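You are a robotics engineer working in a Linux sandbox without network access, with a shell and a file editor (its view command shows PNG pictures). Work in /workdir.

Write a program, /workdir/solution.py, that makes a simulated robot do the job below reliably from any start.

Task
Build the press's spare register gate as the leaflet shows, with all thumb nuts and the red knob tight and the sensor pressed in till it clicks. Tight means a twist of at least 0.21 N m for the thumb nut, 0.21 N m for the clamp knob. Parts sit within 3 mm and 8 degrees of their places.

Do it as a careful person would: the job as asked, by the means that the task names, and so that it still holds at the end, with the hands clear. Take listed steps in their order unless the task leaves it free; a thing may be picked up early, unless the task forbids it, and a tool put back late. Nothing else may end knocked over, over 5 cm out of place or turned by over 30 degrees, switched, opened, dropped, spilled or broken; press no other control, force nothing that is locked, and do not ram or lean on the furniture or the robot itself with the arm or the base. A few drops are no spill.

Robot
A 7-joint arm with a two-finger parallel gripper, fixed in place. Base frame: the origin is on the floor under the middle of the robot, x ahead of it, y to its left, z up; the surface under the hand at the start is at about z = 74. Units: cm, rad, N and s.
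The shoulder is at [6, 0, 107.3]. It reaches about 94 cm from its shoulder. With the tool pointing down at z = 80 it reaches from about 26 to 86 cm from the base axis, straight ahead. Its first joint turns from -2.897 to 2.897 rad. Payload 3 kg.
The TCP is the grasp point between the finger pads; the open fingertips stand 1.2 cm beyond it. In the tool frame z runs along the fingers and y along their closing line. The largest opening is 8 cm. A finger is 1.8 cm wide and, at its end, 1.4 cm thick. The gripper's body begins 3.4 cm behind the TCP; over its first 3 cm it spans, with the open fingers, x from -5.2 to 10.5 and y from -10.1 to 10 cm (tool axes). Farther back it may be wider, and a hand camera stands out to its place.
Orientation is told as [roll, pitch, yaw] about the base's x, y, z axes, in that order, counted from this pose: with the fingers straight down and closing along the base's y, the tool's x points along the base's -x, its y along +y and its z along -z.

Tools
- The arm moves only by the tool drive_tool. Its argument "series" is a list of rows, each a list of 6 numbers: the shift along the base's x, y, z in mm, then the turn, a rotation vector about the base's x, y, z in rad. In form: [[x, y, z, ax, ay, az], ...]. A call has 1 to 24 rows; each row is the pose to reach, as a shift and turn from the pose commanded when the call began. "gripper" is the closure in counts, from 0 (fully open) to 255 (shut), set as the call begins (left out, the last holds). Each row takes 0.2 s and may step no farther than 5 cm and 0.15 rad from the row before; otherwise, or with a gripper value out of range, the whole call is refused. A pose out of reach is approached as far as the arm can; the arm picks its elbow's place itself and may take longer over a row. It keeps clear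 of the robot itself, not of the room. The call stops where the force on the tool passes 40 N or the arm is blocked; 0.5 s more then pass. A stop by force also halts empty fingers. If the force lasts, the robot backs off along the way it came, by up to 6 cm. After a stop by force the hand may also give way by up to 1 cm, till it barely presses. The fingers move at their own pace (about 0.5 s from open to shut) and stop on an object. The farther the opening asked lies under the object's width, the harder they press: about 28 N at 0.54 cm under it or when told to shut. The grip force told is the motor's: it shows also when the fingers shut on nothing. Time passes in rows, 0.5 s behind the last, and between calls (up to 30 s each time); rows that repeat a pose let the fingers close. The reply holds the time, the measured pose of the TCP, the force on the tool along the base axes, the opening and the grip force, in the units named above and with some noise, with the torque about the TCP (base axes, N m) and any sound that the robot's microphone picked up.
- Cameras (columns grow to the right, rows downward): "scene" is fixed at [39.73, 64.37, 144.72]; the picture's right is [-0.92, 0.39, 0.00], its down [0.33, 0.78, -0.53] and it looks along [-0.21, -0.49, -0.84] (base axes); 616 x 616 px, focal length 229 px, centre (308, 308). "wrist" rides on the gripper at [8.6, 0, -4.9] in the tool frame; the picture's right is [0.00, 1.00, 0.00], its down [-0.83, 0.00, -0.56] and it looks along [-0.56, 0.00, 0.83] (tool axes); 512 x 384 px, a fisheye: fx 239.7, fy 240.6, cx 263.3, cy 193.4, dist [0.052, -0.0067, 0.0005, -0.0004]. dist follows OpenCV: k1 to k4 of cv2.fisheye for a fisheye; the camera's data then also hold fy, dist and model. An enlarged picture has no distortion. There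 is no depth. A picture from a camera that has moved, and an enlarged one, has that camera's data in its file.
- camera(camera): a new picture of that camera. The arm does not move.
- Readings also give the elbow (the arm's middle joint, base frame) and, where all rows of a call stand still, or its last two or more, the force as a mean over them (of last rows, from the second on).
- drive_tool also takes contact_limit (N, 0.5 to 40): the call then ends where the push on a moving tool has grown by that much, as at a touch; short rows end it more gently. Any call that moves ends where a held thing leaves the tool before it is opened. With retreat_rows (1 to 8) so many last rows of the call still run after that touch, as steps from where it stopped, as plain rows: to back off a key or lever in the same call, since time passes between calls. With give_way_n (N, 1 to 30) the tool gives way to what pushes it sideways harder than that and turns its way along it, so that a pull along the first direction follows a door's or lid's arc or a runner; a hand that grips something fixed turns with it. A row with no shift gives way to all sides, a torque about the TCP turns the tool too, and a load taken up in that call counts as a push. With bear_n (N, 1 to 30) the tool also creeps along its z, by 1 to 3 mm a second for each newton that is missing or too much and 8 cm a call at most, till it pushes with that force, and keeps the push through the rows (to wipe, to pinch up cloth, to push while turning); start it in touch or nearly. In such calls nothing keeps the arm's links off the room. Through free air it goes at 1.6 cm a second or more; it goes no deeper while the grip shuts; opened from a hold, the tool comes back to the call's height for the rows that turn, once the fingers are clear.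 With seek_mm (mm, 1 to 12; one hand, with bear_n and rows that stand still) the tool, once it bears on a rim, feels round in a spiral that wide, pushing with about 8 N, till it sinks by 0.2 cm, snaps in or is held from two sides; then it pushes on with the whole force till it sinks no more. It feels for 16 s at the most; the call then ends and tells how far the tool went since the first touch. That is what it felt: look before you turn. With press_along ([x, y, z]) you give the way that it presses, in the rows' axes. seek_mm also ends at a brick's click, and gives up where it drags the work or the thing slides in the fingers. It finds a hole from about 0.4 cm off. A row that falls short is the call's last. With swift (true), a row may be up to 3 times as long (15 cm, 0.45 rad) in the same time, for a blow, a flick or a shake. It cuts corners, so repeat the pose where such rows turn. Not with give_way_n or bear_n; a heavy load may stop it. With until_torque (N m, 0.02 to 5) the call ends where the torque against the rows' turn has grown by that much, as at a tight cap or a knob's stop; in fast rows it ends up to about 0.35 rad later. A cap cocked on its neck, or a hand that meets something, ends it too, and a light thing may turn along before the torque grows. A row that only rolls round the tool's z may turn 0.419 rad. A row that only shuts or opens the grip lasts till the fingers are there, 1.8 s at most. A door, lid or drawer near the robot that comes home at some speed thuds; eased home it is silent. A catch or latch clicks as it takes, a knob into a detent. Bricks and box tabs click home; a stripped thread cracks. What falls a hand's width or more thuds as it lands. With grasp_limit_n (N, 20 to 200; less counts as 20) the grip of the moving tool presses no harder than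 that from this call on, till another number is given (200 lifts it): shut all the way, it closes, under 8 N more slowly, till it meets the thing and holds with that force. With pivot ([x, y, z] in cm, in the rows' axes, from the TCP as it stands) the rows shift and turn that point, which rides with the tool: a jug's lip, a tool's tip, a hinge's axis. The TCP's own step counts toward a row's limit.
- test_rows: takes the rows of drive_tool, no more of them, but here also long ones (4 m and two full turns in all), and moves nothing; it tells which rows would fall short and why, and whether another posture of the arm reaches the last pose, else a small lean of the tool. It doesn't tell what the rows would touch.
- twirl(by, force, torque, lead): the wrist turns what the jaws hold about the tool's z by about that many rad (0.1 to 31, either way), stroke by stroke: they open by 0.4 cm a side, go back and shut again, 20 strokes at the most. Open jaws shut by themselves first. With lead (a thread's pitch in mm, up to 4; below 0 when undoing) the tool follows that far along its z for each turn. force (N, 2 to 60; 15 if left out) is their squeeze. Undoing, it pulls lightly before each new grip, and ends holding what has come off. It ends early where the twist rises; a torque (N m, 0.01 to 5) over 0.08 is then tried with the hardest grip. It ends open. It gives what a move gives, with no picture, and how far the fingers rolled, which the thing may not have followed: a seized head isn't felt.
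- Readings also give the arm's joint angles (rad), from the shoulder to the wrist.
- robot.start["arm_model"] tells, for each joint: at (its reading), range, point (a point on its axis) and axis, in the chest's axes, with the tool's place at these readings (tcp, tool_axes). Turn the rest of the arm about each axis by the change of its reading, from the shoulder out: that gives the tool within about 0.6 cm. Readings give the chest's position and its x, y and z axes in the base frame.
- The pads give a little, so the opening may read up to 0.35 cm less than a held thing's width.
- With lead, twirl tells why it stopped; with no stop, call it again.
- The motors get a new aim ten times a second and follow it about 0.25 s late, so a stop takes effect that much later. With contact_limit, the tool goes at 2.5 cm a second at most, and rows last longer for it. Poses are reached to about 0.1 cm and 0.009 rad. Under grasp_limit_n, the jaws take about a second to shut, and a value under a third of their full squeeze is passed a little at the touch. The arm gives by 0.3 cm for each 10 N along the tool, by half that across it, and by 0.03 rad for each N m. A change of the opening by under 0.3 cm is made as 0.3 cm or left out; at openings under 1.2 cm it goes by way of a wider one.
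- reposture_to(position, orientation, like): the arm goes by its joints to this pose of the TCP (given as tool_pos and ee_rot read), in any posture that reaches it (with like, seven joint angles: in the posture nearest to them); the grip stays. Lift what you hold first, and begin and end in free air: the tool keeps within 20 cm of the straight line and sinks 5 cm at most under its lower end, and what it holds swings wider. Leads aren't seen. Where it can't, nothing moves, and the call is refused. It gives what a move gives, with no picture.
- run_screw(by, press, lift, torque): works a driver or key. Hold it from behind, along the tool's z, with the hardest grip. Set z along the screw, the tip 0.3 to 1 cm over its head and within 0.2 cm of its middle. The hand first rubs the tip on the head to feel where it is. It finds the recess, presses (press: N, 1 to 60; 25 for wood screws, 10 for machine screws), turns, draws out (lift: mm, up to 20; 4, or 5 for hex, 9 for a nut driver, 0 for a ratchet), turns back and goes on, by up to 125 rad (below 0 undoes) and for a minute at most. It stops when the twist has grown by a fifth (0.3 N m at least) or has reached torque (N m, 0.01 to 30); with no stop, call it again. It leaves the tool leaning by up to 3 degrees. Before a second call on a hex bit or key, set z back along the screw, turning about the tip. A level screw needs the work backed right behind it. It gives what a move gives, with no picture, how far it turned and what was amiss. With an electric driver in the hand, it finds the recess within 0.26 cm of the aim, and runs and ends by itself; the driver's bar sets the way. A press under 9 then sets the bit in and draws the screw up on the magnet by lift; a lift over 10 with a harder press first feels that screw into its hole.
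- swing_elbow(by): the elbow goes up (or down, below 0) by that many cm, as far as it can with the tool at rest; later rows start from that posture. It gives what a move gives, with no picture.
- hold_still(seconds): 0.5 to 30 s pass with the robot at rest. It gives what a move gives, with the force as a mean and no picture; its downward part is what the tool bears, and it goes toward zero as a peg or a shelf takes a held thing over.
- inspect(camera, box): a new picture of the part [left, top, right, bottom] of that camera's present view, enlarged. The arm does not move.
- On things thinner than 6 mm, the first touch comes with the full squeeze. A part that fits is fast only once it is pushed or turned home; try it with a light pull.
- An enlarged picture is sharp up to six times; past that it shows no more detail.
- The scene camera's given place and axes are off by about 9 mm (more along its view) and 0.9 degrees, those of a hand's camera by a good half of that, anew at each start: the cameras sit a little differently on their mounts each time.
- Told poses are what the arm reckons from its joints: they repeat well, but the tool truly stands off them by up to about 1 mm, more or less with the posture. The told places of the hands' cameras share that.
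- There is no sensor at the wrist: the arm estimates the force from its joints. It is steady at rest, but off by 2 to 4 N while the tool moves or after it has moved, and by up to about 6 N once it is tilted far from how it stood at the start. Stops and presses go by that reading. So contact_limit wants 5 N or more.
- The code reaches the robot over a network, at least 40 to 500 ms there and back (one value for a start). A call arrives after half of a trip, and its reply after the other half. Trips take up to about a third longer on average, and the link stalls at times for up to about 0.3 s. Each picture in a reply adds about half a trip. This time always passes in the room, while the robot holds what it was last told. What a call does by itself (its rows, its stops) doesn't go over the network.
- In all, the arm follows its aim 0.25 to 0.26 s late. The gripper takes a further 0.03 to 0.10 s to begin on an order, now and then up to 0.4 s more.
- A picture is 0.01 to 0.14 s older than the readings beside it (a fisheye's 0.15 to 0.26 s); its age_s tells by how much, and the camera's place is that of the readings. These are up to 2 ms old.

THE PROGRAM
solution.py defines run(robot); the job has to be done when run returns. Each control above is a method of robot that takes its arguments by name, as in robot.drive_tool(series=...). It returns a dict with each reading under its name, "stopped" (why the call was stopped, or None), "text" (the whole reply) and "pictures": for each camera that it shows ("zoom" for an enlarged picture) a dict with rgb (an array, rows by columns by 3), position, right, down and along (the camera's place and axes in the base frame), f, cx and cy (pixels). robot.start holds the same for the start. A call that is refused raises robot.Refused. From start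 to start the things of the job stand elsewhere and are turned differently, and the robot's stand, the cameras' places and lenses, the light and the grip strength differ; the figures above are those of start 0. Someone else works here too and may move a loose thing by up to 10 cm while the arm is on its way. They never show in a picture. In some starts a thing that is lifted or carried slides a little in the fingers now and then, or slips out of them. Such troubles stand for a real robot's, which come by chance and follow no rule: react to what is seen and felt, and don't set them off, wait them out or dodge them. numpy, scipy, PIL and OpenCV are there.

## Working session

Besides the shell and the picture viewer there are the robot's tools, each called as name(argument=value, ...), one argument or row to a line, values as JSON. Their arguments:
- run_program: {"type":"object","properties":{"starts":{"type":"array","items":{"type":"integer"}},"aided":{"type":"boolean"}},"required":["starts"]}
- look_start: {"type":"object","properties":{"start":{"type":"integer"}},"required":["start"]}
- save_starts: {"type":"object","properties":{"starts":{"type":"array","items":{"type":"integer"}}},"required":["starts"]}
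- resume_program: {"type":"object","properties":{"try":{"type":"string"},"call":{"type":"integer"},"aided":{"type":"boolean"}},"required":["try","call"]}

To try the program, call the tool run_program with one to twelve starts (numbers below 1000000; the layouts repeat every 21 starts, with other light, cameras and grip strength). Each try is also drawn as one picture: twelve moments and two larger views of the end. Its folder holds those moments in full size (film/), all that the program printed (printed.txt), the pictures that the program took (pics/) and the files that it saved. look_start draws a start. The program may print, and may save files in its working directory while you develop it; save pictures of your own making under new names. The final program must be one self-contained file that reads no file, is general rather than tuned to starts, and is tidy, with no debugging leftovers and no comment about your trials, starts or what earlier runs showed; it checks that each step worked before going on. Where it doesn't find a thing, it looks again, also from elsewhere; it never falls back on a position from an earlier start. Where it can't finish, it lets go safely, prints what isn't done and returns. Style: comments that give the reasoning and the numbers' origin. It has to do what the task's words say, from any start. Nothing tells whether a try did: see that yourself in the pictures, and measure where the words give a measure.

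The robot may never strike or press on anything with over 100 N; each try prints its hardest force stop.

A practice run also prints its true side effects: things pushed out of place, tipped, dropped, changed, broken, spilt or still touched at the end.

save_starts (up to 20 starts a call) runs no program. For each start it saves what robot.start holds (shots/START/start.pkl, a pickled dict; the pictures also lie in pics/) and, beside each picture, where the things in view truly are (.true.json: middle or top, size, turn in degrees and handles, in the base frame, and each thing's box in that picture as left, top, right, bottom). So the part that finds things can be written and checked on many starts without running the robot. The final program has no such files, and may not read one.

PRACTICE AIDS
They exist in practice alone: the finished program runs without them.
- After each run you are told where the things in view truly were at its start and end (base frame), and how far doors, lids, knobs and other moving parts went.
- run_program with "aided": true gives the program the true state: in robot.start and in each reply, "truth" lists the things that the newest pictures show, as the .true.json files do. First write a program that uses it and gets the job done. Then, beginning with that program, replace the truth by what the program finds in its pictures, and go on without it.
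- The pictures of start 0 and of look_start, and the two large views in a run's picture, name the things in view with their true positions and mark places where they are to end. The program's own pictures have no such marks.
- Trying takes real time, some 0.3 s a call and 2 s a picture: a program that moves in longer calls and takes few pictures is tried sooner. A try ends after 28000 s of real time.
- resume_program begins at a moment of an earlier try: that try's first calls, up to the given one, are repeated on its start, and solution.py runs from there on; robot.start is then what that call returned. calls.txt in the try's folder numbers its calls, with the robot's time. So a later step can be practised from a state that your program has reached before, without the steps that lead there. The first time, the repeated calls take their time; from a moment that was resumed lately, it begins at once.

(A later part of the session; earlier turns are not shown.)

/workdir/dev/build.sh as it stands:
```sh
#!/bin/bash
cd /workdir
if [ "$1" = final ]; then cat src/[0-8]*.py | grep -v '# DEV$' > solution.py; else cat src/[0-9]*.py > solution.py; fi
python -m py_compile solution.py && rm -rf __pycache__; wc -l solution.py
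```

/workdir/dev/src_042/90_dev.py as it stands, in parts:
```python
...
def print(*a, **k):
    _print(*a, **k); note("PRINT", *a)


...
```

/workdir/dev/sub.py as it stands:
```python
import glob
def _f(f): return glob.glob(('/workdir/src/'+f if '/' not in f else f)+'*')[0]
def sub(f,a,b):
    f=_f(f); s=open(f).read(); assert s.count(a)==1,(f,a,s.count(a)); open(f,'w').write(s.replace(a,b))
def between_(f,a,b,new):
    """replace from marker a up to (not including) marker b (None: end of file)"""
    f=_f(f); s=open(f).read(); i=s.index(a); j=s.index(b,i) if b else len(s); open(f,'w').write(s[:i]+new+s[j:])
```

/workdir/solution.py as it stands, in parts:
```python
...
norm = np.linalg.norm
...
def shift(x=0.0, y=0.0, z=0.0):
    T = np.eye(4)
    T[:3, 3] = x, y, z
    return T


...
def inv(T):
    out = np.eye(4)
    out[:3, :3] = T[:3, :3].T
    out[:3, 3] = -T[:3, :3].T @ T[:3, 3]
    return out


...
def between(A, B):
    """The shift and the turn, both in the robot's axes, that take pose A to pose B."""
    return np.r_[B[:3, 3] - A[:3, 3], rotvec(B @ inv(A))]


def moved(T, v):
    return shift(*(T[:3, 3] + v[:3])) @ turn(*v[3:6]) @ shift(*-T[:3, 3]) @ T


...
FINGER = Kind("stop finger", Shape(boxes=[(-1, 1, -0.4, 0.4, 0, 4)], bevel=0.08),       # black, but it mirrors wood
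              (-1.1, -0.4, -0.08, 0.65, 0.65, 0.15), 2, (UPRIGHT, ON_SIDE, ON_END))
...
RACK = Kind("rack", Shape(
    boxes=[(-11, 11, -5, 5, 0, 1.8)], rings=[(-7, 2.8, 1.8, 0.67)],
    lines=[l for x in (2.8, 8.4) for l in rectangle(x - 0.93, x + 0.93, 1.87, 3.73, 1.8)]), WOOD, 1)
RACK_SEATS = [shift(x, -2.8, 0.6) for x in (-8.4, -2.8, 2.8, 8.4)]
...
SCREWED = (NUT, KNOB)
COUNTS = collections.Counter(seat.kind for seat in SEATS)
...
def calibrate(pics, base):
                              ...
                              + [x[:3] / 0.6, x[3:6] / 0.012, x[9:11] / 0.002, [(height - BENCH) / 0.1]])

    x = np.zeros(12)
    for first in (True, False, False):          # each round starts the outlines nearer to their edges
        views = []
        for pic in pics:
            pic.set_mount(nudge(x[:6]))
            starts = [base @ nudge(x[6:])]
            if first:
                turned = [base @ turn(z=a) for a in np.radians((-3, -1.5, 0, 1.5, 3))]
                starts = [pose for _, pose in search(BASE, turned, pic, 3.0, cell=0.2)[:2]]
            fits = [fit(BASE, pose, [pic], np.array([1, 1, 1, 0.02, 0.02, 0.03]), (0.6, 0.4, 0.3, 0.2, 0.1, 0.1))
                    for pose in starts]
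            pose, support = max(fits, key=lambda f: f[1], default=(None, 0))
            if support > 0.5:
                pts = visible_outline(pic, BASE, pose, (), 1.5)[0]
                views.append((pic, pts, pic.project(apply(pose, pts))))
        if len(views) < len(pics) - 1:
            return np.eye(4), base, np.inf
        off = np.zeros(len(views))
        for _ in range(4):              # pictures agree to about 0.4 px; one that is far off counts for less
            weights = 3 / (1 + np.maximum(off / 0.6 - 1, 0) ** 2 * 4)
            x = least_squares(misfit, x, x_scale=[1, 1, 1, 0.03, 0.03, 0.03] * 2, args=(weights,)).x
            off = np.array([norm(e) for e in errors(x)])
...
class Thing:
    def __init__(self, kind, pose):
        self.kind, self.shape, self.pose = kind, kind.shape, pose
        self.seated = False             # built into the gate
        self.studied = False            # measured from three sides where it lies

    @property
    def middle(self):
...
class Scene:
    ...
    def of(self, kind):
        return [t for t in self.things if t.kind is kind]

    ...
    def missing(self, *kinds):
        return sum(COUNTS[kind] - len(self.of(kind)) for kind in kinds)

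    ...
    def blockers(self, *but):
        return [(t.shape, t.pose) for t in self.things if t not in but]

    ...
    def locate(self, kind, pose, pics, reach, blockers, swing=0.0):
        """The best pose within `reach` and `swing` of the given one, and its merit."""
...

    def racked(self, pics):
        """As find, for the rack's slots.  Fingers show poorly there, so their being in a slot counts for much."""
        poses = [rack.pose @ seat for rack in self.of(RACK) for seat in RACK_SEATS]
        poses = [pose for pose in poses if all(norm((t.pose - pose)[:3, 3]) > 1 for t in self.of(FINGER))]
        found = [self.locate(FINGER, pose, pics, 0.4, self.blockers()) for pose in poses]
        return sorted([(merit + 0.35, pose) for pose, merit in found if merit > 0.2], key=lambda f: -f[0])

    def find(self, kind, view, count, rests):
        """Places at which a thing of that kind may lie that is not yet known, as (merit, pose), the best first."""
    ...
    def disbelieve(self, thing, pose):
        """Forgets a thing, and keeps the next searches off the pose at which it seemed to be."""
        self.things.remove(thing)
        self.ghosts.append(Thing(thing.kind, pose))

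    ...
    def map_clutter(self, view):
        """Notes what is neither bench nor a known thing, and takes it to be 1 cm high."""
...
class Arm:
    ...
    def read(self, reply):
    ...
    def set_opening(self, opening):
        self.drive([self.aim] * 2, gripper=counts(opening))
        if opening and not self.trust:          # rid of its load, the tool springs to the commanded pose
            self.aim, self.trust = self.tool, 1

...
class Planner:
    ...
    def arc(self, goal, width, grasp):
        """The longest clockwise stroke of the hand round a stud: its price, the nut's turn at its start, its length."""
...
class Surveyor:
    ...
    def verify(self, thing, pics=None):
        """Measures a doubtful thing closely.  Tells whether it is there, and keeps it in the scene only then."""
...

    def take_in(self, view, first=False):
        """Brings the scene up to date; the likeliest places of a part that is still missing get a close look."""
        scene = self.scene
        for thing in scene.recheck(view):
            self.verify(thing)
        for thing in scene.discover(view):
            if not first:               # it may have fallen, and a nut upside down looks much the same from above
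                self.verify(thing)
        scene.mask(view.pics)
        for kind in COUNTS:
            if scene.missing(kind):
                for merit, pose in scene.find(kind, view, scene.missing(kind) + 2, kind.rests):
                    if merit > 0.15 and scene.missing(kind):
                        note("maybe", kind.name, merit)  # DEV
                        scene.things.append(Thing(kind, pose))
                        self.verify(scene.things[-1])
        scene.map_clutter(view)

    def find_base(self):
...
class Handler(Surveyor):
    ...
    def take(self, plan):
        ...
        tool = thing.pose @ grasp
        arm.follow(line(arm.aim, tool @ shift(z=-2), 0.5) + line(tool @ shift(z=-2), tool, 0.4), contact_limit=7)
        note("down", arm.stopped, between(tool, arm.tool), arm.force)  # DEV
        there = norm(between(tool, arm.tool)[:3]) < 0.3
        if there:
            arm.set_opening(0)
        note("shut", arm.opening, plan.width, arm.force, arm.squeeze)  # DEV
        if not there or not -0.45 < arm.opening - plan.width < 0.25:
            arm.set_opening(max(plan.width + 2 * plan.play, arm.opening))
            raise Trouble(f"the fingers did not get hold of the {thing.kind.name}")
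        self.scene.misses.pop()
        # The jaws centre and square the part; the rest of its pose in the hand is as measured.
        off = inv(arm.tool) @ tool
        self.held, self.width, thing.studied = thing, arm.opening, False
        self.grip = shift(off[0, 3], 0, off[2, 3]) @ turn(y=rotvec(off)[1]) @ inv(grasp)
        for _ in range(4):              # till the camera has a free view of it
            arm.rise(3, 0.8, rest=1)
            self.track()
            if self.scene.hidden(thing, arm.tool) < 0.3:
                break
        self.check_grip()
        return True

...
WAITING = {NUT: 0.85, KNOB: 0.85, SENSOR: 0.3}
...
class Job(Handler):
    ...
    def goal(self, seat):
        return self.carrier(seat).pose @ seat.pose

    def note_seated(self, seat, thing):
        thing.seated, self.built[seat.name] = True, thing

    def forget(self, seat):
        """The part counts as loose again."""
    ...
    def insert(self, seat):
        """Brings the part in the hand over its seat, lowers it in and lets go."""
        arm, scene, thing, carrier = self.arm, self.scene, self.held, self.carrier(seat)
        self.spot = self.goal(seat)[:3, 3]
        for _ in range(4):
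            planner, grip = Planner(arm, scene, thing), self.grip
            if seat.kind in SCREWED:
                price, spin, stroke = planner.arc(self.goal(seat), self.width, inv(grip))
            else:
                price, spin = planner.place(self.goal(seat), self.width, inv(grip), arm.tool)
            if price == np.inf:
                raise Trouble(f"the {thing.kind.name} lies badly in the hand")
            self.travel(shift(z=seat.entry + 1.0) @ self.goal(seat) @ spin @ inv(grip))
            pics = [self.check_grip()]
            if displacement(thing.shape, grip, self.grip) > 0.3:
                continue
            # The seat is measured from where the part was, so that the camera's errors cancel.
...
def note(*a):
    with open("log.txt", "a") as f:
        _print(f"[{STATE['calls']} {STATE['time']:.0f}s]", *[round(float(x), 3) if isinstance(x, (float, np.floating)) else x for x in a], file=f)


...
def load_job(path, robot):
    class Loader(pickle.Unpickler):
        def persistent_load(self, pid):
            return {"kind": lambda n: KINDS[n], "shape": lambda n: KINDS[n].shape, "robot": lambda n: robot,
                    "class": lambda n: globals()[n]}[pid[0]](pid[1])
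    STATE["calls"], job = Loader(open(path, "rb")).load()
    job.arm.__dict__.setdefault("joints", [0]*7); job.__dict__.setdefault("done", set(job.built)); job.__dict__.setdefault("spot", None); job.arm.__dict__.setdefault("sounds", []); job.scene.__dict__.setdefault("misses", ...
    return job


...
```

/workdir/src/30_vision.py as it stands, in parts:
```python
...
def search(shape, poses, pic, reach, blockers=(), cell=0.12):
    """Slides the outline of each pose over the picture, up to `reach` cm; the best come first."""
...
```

```bash
cd /workdir && sed -n '/===== stop finger 4/,/===== drive/p' runs/043_start34/log.txt | cut -c1-170 | head -30; grep -h "found stop\|found rack" runs/043_start34/log.txt | cut -c1-120; echo; sed -n '/^\[68[5-9]/,/^\[693/p' runs/043_start32/log.txt | cut -c1-150; echo; sed -n '/^\[610/,/^\[616/p' runs/043_start36/log.txt | cut -c1-150
```

```text
[325 794s] ===== stop finger 4 real 1555s
[325 794s] PRINT stop finger 4: no way was found to take the stop finger
[333 844s] maybe stop finger 0.175
[340 872s]   study 0.0 0.347 [ 0.201  0.082  0.467 -0.086  0.181 -0.037]
[340 872s] verify stop finger [-12.835  -0.029   0.996] [-12.334   0.098   1.02 ] [-1.  0. -0.] 0.347 
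[354 918s] found stop finger [ 10.18  -35.264   0.67 ] [-0.  0.  1.] 0.785
[360 941s]   study 0.717 0.689 [-0.082 -0.017  0.002 -0.004  0.026  0.001]
[360 941s] verify stop finger [ 10.18  -35.264   2.67 ] [ 10.127 -35.309   2.663] [ 0.    -0.001  1.   ] 0.689 
[360 941s] plan stop finger 0.056 [ 62.747 -10.305  76.602] pitch 0.046 False
[363 964s] far 0.969 [ 0.038  0.004 -0.008 -0.    -0.    -0.022]
[365 967s] near 0.913 [ 0.017  0.106 -0.066 -0.001  0.002 -0.037] low 0.59 
[366 970s] down None [ 0.001 -0.044  0.004 -0.003  0.001 -0.001] [-0.2  1.2  1.3]
[367 972s] shut 0.77 0.8 [0.  1.1 1.4] 27.1
[369 974s] in hand 0.961 [-0.019 -0.032  0.044] -0.001 0.77 
[371 979s] in hand 0.973 [-0.009 -0.004  0.008] -0.003 0.77 
[372 979s] carrier [ 0.034 -0.027  0.02 ] [ 0.     0.    -0.001]
[374 984s] lowered False [ 0.047  0.019  1.18   0.    -0.002 -0.   ] [-0.7  0.7  0.4]
[375 984s] in hand 0.868 [ 0.001  0.004 -0.003] -0.001 0.77 
[376 991s] sought stopped in row 2: it [-0.013 -0.001 -0.03   0.01  -0.009  0.005] [-0.4  1.7  0.7]
[379 994s] sits stop finger 4 0.895 0.816 [ 0.005 -0.022 -0.007] [-0.012  0.013 -0.001] 
[379 994s] ===== drive roller real 1891s
[26 52s] found rack [  7.355 -32.416   0.07 ] [-0.  0.  1.] 0.978
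[354 918s] found stop finger [ 10.18  -35.264   0.67 ] [-0.  0.  1.] 0.785

[685 1455s] down None [-0.017 -0.017 -0.009 -0.002 -0.001 -0.004] [-2.1 -1.6  0.8]
[686 1456s] shut 3.12 3.2 [-2.1 -1.9  0.7] 21.9
[688 1458s] in hand 0.956 [ 0.043  0.013 -0.022] -0.004 3.12 
[690 1463s] in hand 0.927 [ 0.017  0.005 -0.022] 0.0 3.07 
[691 1466s] set down None [ 0.019  0.011  0.053  0.002 -0.002 -0.003]
[692 1466s] STOP stopped in row 1: the force on the tool passed its limit at 40 N (the readings are from after the stop); the commanded pose is now th
[693 1470s] plan clamp knob 0.97 [48.413 21.525 74.751] pitch 0.0 False

[610 1527s] pressed 14 [ 0.09  -0.003  0.254  0.001 -0.    -0.   ] [-1.1  0.3  0.8] []
[612 1528s] PRINT 612 heard: snap
[612 1528s] STOP stopped in row 16: the force on the tool passed its limit at 40 N (the readings are from after the stop); the commanded pose is now t
[612 1533s] pressed 23 [ 0.     0.017  0.164 -0.001  0.001 -0.   ] [-2.9 -0.1  2.2] ['heard: snap']
[615 1537s] sits sheet sensor 0.966 0.642 [-0.072 -0.007  0.004] [ 0.008  0.006 -0.   ] 
[615 1537s] ===== jogger pad real 2096s
[615 1537s] plan jogger pad 0.382 [ 37.297 -23.8    75.098] pitch 14.999 False
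[618 1545s] far 0.991 [ 0.032 -0.097  0.044  0.    -0.     0.003]
[620 1549s] near 0.995 [ 0.025 -0.081  0.023  0.004 -0.002  0.003] low 0.013 
[621 1553s] down None [ 0.057 -0.005 -0.013  0.002 -0.003 -0.001] [-2.4  0.8  1. ]
[622 1555s] shut 1.76 1.8 [-2.4  0.8  1.2] 28.3
[624 1557s] in hand 0.941 [-0.026 -0.027  0.043] 0.01 1.76 
[627 1567s] in hand 0.965 [-0.005  0.002 -0.002] 0.002 1.76 
[628 1567s] carrier [ 0.008 -0.046  0.019] [0.001 0.001 0.   ]
[630 1574s] lowered False [-0.031 -0.028  0.016  0.002  0.004  0.005] [-2.6  0.5  1.4]
[633 1578s] sits jogger pad 0.985 0.958 [ 0.001 -0.021  0.054] [-0.002 -0.004 -0.005] 
[633 1578s] ===== side guide real 2133s
[633 1578s] plan side guide 1.491 [36.357 -3.481 74.713] pitch 14.999 [40.525 44.039 74.038]
[636 1597s] far 0.939 [ 0.019 -0.047 -0.025 -0.     0.     0.   ]
[638 1601s] near 0.971 [ 0.022 -0.053  0.002 -0.001 -0.     0.002] low 0.015 
[639 1605s] down None [-0.037  0.    -0.01  -0.003 -0.003  0.002] [-3.6  1.8 -0.4]
[640 1606s] shut 2.38 2.4 [-4.3  1.7  1.7] 28.7
[642 1609s] in hand 0.974 [ 0.003 -0.017  0.047] -0.004 2.38 
[645 1618s] in hand 0.952 [-0.008  0.001  0.034] 0.009 2.38 
[646 1622s] set down stopped in row 8: the force on the tool changed by as much as was asked; the commanded pose now lies on the row's line, as far al
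[648 1626s] plan side guide 0.837 [40.525 44.039 74.738] pitch 0.0 False
[651 1630s] far 0.975 [ 0.036  0.046  0.03   0.     0.    -0.004]
[653 1633s] near 0.982 [ 0.043  0.041  0.046 -0.001 -0.    -0.005] low 0.086 
[654 1637s] down None [ 0.013 -0.003  0.026  0.003  0.004  0.006] [-1.4  0.7  1.1]
[655 1639s] shut 2.37 2.4 [-1.9  0.9  0.8] 29.0
[657 1641s] in hand 0.93 [-0.011 -0.015  0.   ] 0.001 2.37 
[660 1652s] in hand 0.952 [ 0.027 -0.019 -0.018] -0.004 2.37 
[661 1652s] carrier [ 0.011 -0.032  0.06 ] [-0.    -0.     0.001]
[663 1660s] lowered False [ 0.012  0.018  0.01   0.002 -0.002 -0.   ] [-1.8  0.3 -1. ]
[666 1664s] sits side guide 0.957 0.794 [ 0.062 -0.013  0.063] [-0.002 -0.005  0.003] 
[666 1664s] ===== clamp knob real 2217s
[666 1664s] plan clamp knob 0.973 [50.126 -8.406 74.841] pitch 0.003 False
[669 1670s] far 0.89 [-0.023 -0.015  0.009 -0.    -0.    -0.   ]
[671 1673s] near 0.87 [-0.027 -0.026  0.017  0.001  0.001  0.   ] low 0.06 
[672 1677s] down None [ 0.039 -0.026  0.032 -0.     0.001 -0.005] [-1.2  1.7  0.7]
[673 1679s] shut 3.09 3.2 [-1.6  1.5  1. ] 29.2
[675 1681s] in hand 0.964 [ 0.035 -0.025  0.007] 0.002 3.09 
[677 1687s] in hand 0.925 [ 0.011 -0.003 -0.003] -0.002 3.09 
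[678 1687s] carrier [ 0.038 -0.025  0.049] [-0.     0.001  0.001]
[680 1693s] lowered True [ 0.004  0.003 -0.111  0.003  0.002  0.002] [-1.5 -0.6  0.3]
[684 1699s] sits clamp knob 0.949 0.866 [-0.061 -0.037  0.699] [0.002 0.009 0.001] 
[688 1709s]   stroke 0.005 the commanded pose now lies on the  [-1.9  2.   0.6] -0.2 3.11 0.671
[692 1718s]   stroke 0.004 the commanded pose now lies on the  [-2.9 -0.2  0.3] -0.07 3.09 0.643
[696 1726s]   stroke 0.005 the commanded pose now lies on the  [0.2 0.2 1.5] 0.01 3.04 0.615
[706 1749s]   stroke 0.004 the commanded pose now lies on the  [-2.5  2.8  0.8] 0.05 3.09 0.503
[710 1756s] sits clamp knob 0.84 0.913 [ 0.038 -0.06   0.454] [-0.001 -0.001 -0.   ] 
[715 1768s]   stroke 0.003 the commanded pose now lies on the  [-2.4  0.9  0.1] -0.03 3.09 0.398
[721 1781s]   stroke 0.005 the commanded pose now lies on the  [ 0.7 -0.4 -0.9] -0.12 3.04 0.342
[727 1795s]   stroke 0.003 the commanded pose now lies on the  [-4.   0.5 -0.1] 0.0 3.13 0.286
[733 1808s] sits clamp knob 0.946 0.903 [ 0.051 -0.058  0.281] [-0.002  0.001  0.   ] 
[736 1815s]   stroke 0.001 the commanded pose now lies on the  [-3.1  1.6  1. ] -0.09 3.11 0.253
[742 1829s]   stroke 0.003 the commanded pose now lies on the  [-1.1  1.8 -0.3] -0.16 3.07 0.197
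[746 1837s]   stroke 0.004 the commanded pose now lies on the  [-2.2  0.5  0.4] 0.02 3.11 0.169
[756 1859s] sits clamp knob 0.842 0.927 [ 0.058 -0.039  0.095] [-0.    -0.001 -0.   ] 
[761 1873s]   stroke 0.892 torque grew by the amount asked; th [-2.2  0.6  0.9] -0.04 3.11 0.039
[763 1877s]   stroke 0.089 torque grew by the amount asked; th [-1.2  1.2  1. ] 0.05 3.04 0.021
[765 1881s]   stroke 0.249 torque grew by the amount asked; th [-0.9  2.4  0.2] -0.26 3.06 0.019
[767 1883s] sits clamp knob 0.901 0.92 [ 0.056 -0.043  0.051] [-0.    -0.001 -0.   ] 
[768 1886s]   stroke 1.398  [-3.1 -2.5 -0.2] 0.27 3.09 0.051
[770 1890s]   stroke 0.002 the commanded pose now lies on the  [-1.7  1.5  0.5] -0.19 3.06 0.023
[772 1895s]   stroke 1.402  [-2.8  0.  -1.2] 0.18 3.09 0.023
[774 1900s]   stroke 0.115 the commanded pose now lies on the  [-4.6  1.  -0.2] -0.25 3.09 0
[776 1902s] STOP stopped in row 3: the force on the tool passed its limit at 40 N (the readings are from after the stop); the commanded pose is now th
[776 1904s]   stroke 0.219 adings are from after the stop); th [-1.7  0.  -0.5] 0.06 3.11 0
[778 1906s] STOP stopped in row 4: the force on the tool passed its limit at 40 N (the readings are from after the stop); the commanded pose is now th
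[778 1908s]   stroke 0.414 adings are from after the stop); th [-1.5  0.   0.4] -0.15 3.11 0
[780 1912s]   stroke 0.197 the commanded pose now lies on the  [-1.4  2.2 -0.4] -0.15 3.09 0
[782 1916s]   stroke 0.272 the commanded pose now lies on the  [-3.4  1.6  1.1] -0.33 3.11 0
[784 1918s] STOP stopped in row 4: the force on the tool passed its limit at 40 N (the readings are from after the stop); the commanded pose is now th
[784 1920s]   stroke 0.256 adings are from after the stop); th [-2.7 -0.3  0.7] 0.13 3.09 0
[786 1924s]   stroke 0.581 the commanded pose now lies on the  [ 0.   4.3 -0.5] -0.14 3.06 0
[788 1926s] sits clamp knob 0.89 0.92 [ 0.037 -0.03   0.048] [-0.    -0.001 -0.   ] 
[789 1929s]   tight 1 0.048 50.289 1.4
[790 1931s] ===== review real 2434s
[797 1950s] sits left bar nut 0.857 0.958 [0.018 0.039 0.012] [-0.006 -0.002  0.   ] 
[797 1950s] sits right bar nut 0.839 0.943 [ 0.001 -0.025  0.051] [-0.003  0.004  0.   ] 
[797 1950s] sits stop finger 1 0.893 0.584 [-0.013 -0.062 -0.046] [ 0.005 -0.002  0.002] 
[797 1950s] sits stop finger 2 0.927 0.56 [-0.032 -0.059 -0.049] [0.009 0.001 0.006] 
[797 1950s] sits stop finger 3 0.871 0.612 [ 0.018 -0.046 -0.07 ] [-0.     0.002  0.001] 
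[797 1950s] sits stop finger 4 0.917 0.792 [-0.04   0.016 -0.064] [-0.006  0.007 -0.007] 
[797 1950s] sits left bridge nut 0.809 0.848 [-0.017  0.027  0.017] [-0.003  0.003  0.   ] 
[797 1950s] sits right bridge nut 0.89 0.84 [-0.007 -0.013  0.037] [-0.002  0.001  0.   ] 
[797 1950s] sits sheet sensor 0.828 0.795 [-0.085 -0.036 -0.003] [ 0.013 -0.002 -0.   ] 
[797 1950s] sits jogger pad 0.934 0.969 [0.005 0.018 0.014] [ 0.004  0.004 -0.004] 
[797 1950s] sits clamp knob 0.851 0.92 [-0.014 -0.028  0.021] [-0.001 -0.005 -0.   ] 
[799 1956s] PRINT The gate is built.
[799 1956s] PRINT real 2452s
```

```bash
cd /workdir && sed -n '/===== left bar nut/,/===== right bar/p' runs/043_start23/log.txt | grep -v "stroke\|sits" | cut -c1-150 | head -22; echo; sed -n '/===== right bridge nut/,/===== sheet/p' runs/043_start23/log.txt | grep -v "stroke\|sits\|far\|down None" | cut -c1-150 | head -36
```

```text
[43 98s] ===== left bar nut real 724s
[43 98s] plan thumb nut 0.798 [ 51.359 -10.478  74.732] pitch 0.001 False
[46 112s] far 0.808 [-0.089  0.029  0.043 -0.     0.    -0.   ]
[48 116s] near 0.824 [-0.089  0.038  0.05  -0.003  0.001 -0.   ] low 0.053 
[49 120s] down None [ 0.008 -0.035 -0.032  0.004 -0.004  0.004] [-0.1  1.2  0.5]
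[50 122s] shut 2.74 2.8 [ 0.   2.  -0.1] 28.4
[52 124s] in hand 0.84 [ 0.032 -0.027  0.018] -0.009 2.74 
[52 124s] PRINT left bar nut: the thumb nut lies badly in the hand
[54 130s] in hand 0.83 [ 0.011 -0.021 -0.021] 0.005 2.74 
[56 138s] in hand 0.841 [ 0.001 -0.005 -0.001] -0.0 2.74 
[57 143s] set down stopped in row 8: the force on the tool changed by as much as was asked; the commanded pose now lies on the row's line, as far alon
[66 165s]   study 0.701 0.661 [ 0.    -0.005 -0.011  0.002 -0.008 -0.   ]
[66 165s] verify thumb nut [-14.  -34.    0.8] [-13.933 -33.965   0.847] [-0. -0.  1.] 0.661 
[73 215s] plan thumb nut 0.802 [70.833 22.101 74.738] pitch 0.002 False
[76 224s] far 0.806 [-0.072  0.06   0.039  0.     0.    -0.   ]
[78 227s] near 0.853 [-0.048  0.077  0.073  0.001  0.    -0.   ] low 0.085 
[79 230s] down None [ 0.005 -0.007  0.009 -0.001 -0.002  0.   ] [1.3 0.9 0.5]
[80 232s] shut 2.67 2.8 [1.1 1.  0.4] 29.1
[82 234s] in hand 0.8 [ 0.047 -0.041  0.014] 0.001 2.67 
[84 239s] in hand 0.848 [ 0.006 -0.011 -0.002] -0.002 2.67 
[85 239s] carrier [-0.021  0.049  0.08 ] [ 0.001 -0.001  0.002]
[87 245s] lowered False [ 0.027 -0.014 -0.101 -0.004  0.005  0.001] [ 0.2  1.  -1.7]

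[573 1491s] ===== right bridge nut real 2252s
[573 1491s] plan thumb nut 0.593 [43.748 -9.068 74.777] pitch 0.005 False
[578 1508s] near 0.857 [ 0.06   0.029  0.092 -0.001  0.001 -0.   ] low 0.142 
[580 1513s] shut 2.67 2.8 [ 1.4  2.5 -0.8] 28.9
[581 1513s] STOP stopped in row 4: the held thing left the tool; the commanded pose is now the measured one
[581 1514s] PRINT right bridge nut: the thumb nut slipped out of the hand
[590 1538s] found thumb nut [-13.913 -33.946   0.012] [-0. -0.  1.] 0.919
[597 1558s]   study 0.803 0.797 [-0.002  0.001 -0.003  0.001 -0.002 -0.   ]
[597 1558s] verify thumb nut [-13.914 -33.946   0.812] [-13.851 -33.924   0.842] [-0. -0.  1.] 0.797 
[597 1558s] plan thumb nut 0.59 [43.83  -9.026 74.772] pitch 0.004 False
[602 1583s] near 0.78 [ 0.042  0.056  0.007 -0.     0.001 -0.   ] low 0.052 
[604 1588s] shut 2.67 2.8 [-0.4  1.4 -0.2] 29.1
[606 1590s] in hand 0.763 [ 0.051 -0.041  0.012] 0.004 2.67 
[606 1590s] PRINT right bridge nut: the thumb nut lies badly in the hand
[608 1594s] in hand 0.763 [ 0.013 -0.009 -0.006] -0.002 2.67 
[610 1600s] in hand 0.778 [ 0.004 -0.005 -0.004] 0.0 2.67 
[621 1629s]   study 0.772 0.751 [ 0.016 -0.006 -0.005 -0.005 -0.009 -0.   ]
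[621 1629s] verify thumb nut [-12.  -36.    0.8] [-11.961 -36.081   0.86 ] [-0.  0.  1.] 0.751 
[628 1657s] plan thumb nut 0.438 [ 45.731 -11.175  74.79 ] pitch 0.004 False
[633 1674s] near 0.769 [ 0.026 -0.019  0.019 -0.001  0.001 -0.   ] low 0.082 
[635 1679s] shut 2.74 2.8 [-0.1  1.7  0.3] 28.5
[637 1681s] in hand 0.778 [ 0.041 -0.043  0.005] -0.002 2.74 
[639 1687s] in hand 0.827 [ 0.011 -0.012 -0.009] 0.0 2.74 
[640 1687s] carrier [-0.094  0.059 -0.001] [ 0.    -0.001 -0.001]
[642 1692s] lowered False [-0.022  0.023 -0.011 -0.003  0.     0.002] [1.2 2.  1.5]
[701 1839s]   tight 1 0.077 49.004 3.0
[702 1840s] ===== sheet sensor real 2573s
```

```bash
cd /workdir && grep -h "sits head stop bar\|sits bridge bar\|sits side guide" runs/043_*/log.txt runs/035_*/log.txt | python -c "
import sys,re,numpy as np,collections
d=collections.defaultdict(list)
for l in sys.stdin:
    m=re.search(r'sits (.*?) [\d.]+ [\d.]+ \[(.*?)\] \[(.*?)\]',l); d[m.group(1)].append([float(x) for x in (m.group(2)+' '+m.group(3)).split()])
np.set_printoptions(precision=3,suppress=True)
for k,v in d.items(): v=np.array(v); print(k,len(v),v.mean(0),np.abs(v).max(0))
"; grep -h "sits head stop bar\|sits bridge bar" runs/043_start23/log.txt; grep -h "maybe\|verify" runs/043_start34/log.txt | head -8 | cut -c1-150
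```

```text
head stop bar 19 [ 0.014  0.006  0.074 -0.     0.001 -0.   ] [0.12  0.081 0.121 0.003 0.004 0.004]
bridge bar 19 [-0.006  0.016 -0.011 -0.    -0.002  0.002] [0.087 0.104 0.039 0.008 0.022 0.008]
side guide 19 [-0.031  0.019  0.065  0.001 -0.001  0.004] [0.168 0.103 0.129 0.008 0.009 0.017]
[43 98s] sits head stop bar 0.93 0.89 [-0.102 -0.068  0.102] [0.001 0.001 0.001] 
[511 1332s] sits bridge bar 0.955 0.825 [0.087 0.102 0.039] [-0.002 -0.022  0.   ] 
[26 52s] maybe stop finger 0.369
[33 97s] verify stop finger [ 6.337 14.693  1.595] [ 6.393 14.896  1.675] [-0.998  0.065  0.005] 0.23 
[33 97s] maybe stop finger 0.32
[40 116s] verify stop finger [-12.715  -7.135   0.994] [-12.406  -8.98    0.83 ] [-0.983 -0.182 -0.002] 0.515 
[333 844s] maybe stop finger 0.175
[340 872s] verify stop finger [-12.835  -0.029   0.996] [-12.334   0.098   1.02 ] [-1.  0. -0.] 0.347 
[360 941s] verify stop finger [ 10.18  -35.264   2.67 ] [ 10.127 -35.309   2.663] [ 0.    -0.001  1.   ] 0.689 
```

```bash
cd /workdir && python - <<'EOF'
exec(open('dev/sub.py').read())
sub('40','''    def racked(self, pics):
        """As find, for the rack's slots.  Fingers show poorly there, so their being in a slot counts for much."""
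        poses = [rack.pose @ seat for rack in self.of(RACK) for seat in RACK_SEATS]
        poses = [pose for pose in poses if all(norm((t.pose - pose)[:3, 3]) > 1 for t in self.of(FINGER))]
        found = [self.locate(FINGER, pose, pics, 0.4, self.blockers()) for pose in poses]
''','''    def slots(self):
        """The rack's slots in which no finger is known."""
        poses = [rack.pose @ seat for rack in self.of(RACK) for seat in RACK_SEATS]
        return [pose for pose in poses if all(norm((t.pose - pose)[:3, 3]) > 1 for t in self.of(FINGER))]

    def racked(self, pics):
        """As find, for the rack's slots.  Fingers show poorly there, so their being in a slot counts for much."""
        found = [self.locate(FINGER, pose, pics, 0.4, self.blockers()) for pose in self.slots()]
''')
sub('40','''        self.studied = False            # measured from three sides where it lies
''','''        self.studied = False            # measured from three sides where it lies
        self.escapes = 0                # how often in a row the fingers have failed to get hold of it
''')
sub('60','''        for kind in COUNTS:
            if scene.missing(kind):
                for merit, pose in scene.find(kind, view, scene.missing(kind) + 2, kind.rests):
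                    if merit > 0.15 and scene.missing(kind):
                        note("maybe", kind.name, merit)  # DEV
                        scene.things.append(Thing(kind, pose))
                        self.verify(scene.things[-1])
        scene.map_clutter(view)
''','''        if first:
            self.try_places(FINGER, scene.slots())
        for kind in COUNTS:
            if scene.missing(kind):
                found = scene.find(kind, view, scene.missing(kind) + 2, kind.rests)
                self.try_places(kind, [pose for merit, pose in found if merit > 0.15])
        scene.map_clutter(view)
''')
sub('60','''    def take_in(self''','''    def try_places(self, kind, poses):
        for pose in poses:
            if self.scene.missing(kind):
                self.scene.things.append(Thing(kind, pose))
                self.verify(self.scene.things[-1])

    def take_in(self''')
sub('65','''            arm.set_opening(max(plan.width + 2 * plan.play, arm.opening))
''','''            arm.set_opening(max(plan.width + 2 * plan.play, arm.opening))
            thing.escapes += 1
            if thing.escapes == 3:      # it may be a shadow, and the part itself lie elsewhere
                self.scene.disbelieve(thing, thing.pose)
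''')
sub('65','''        self.held, self.width, thing.studied = thing, arm.opening, False
''','''        self.held, self.width, thing.studied, thing.escapes = thing, arm.opening, False, 0
''')
sub('70','''    def note_seated(self, seat, thing):
''','''    def note_seated(self, seat, thing):
        if seat.kind not in WAITING:    # it lies flat on its seat, whose height is known better than a picture tells
            thing.pose = moved(self.goal(seat), between(self.goal(seat), thing.pose) * (1, 1, 0, 0, 0, 1))
''')
sub('70','''            if seat.kind in SCREWED:
                price, spin, stroke = planner.arc(self.goal(seat), self.width, inv(grip))
''','''            if seat.kind in SCREWED:        # this grip only serves at the top of the thread
                price, spin, stroke = planner.arc(shift(z=0.3) @ self.goal(seat), self.width, inv(grip))
''')
sub('90','''t.__dict__.setdefault("studied", False)''','''t.__dict__.setdefault("escapes", 0)''')
EOF
dev/build.sh final; python dev/lint.py; awk 'length > 120 {print FILENAME":"FNR": "length": "$0}' solution.py; dev/build.sh
```

```text
2226 solution.py
attrs never read set()
globals never read ['_']
2375 solution.py
```

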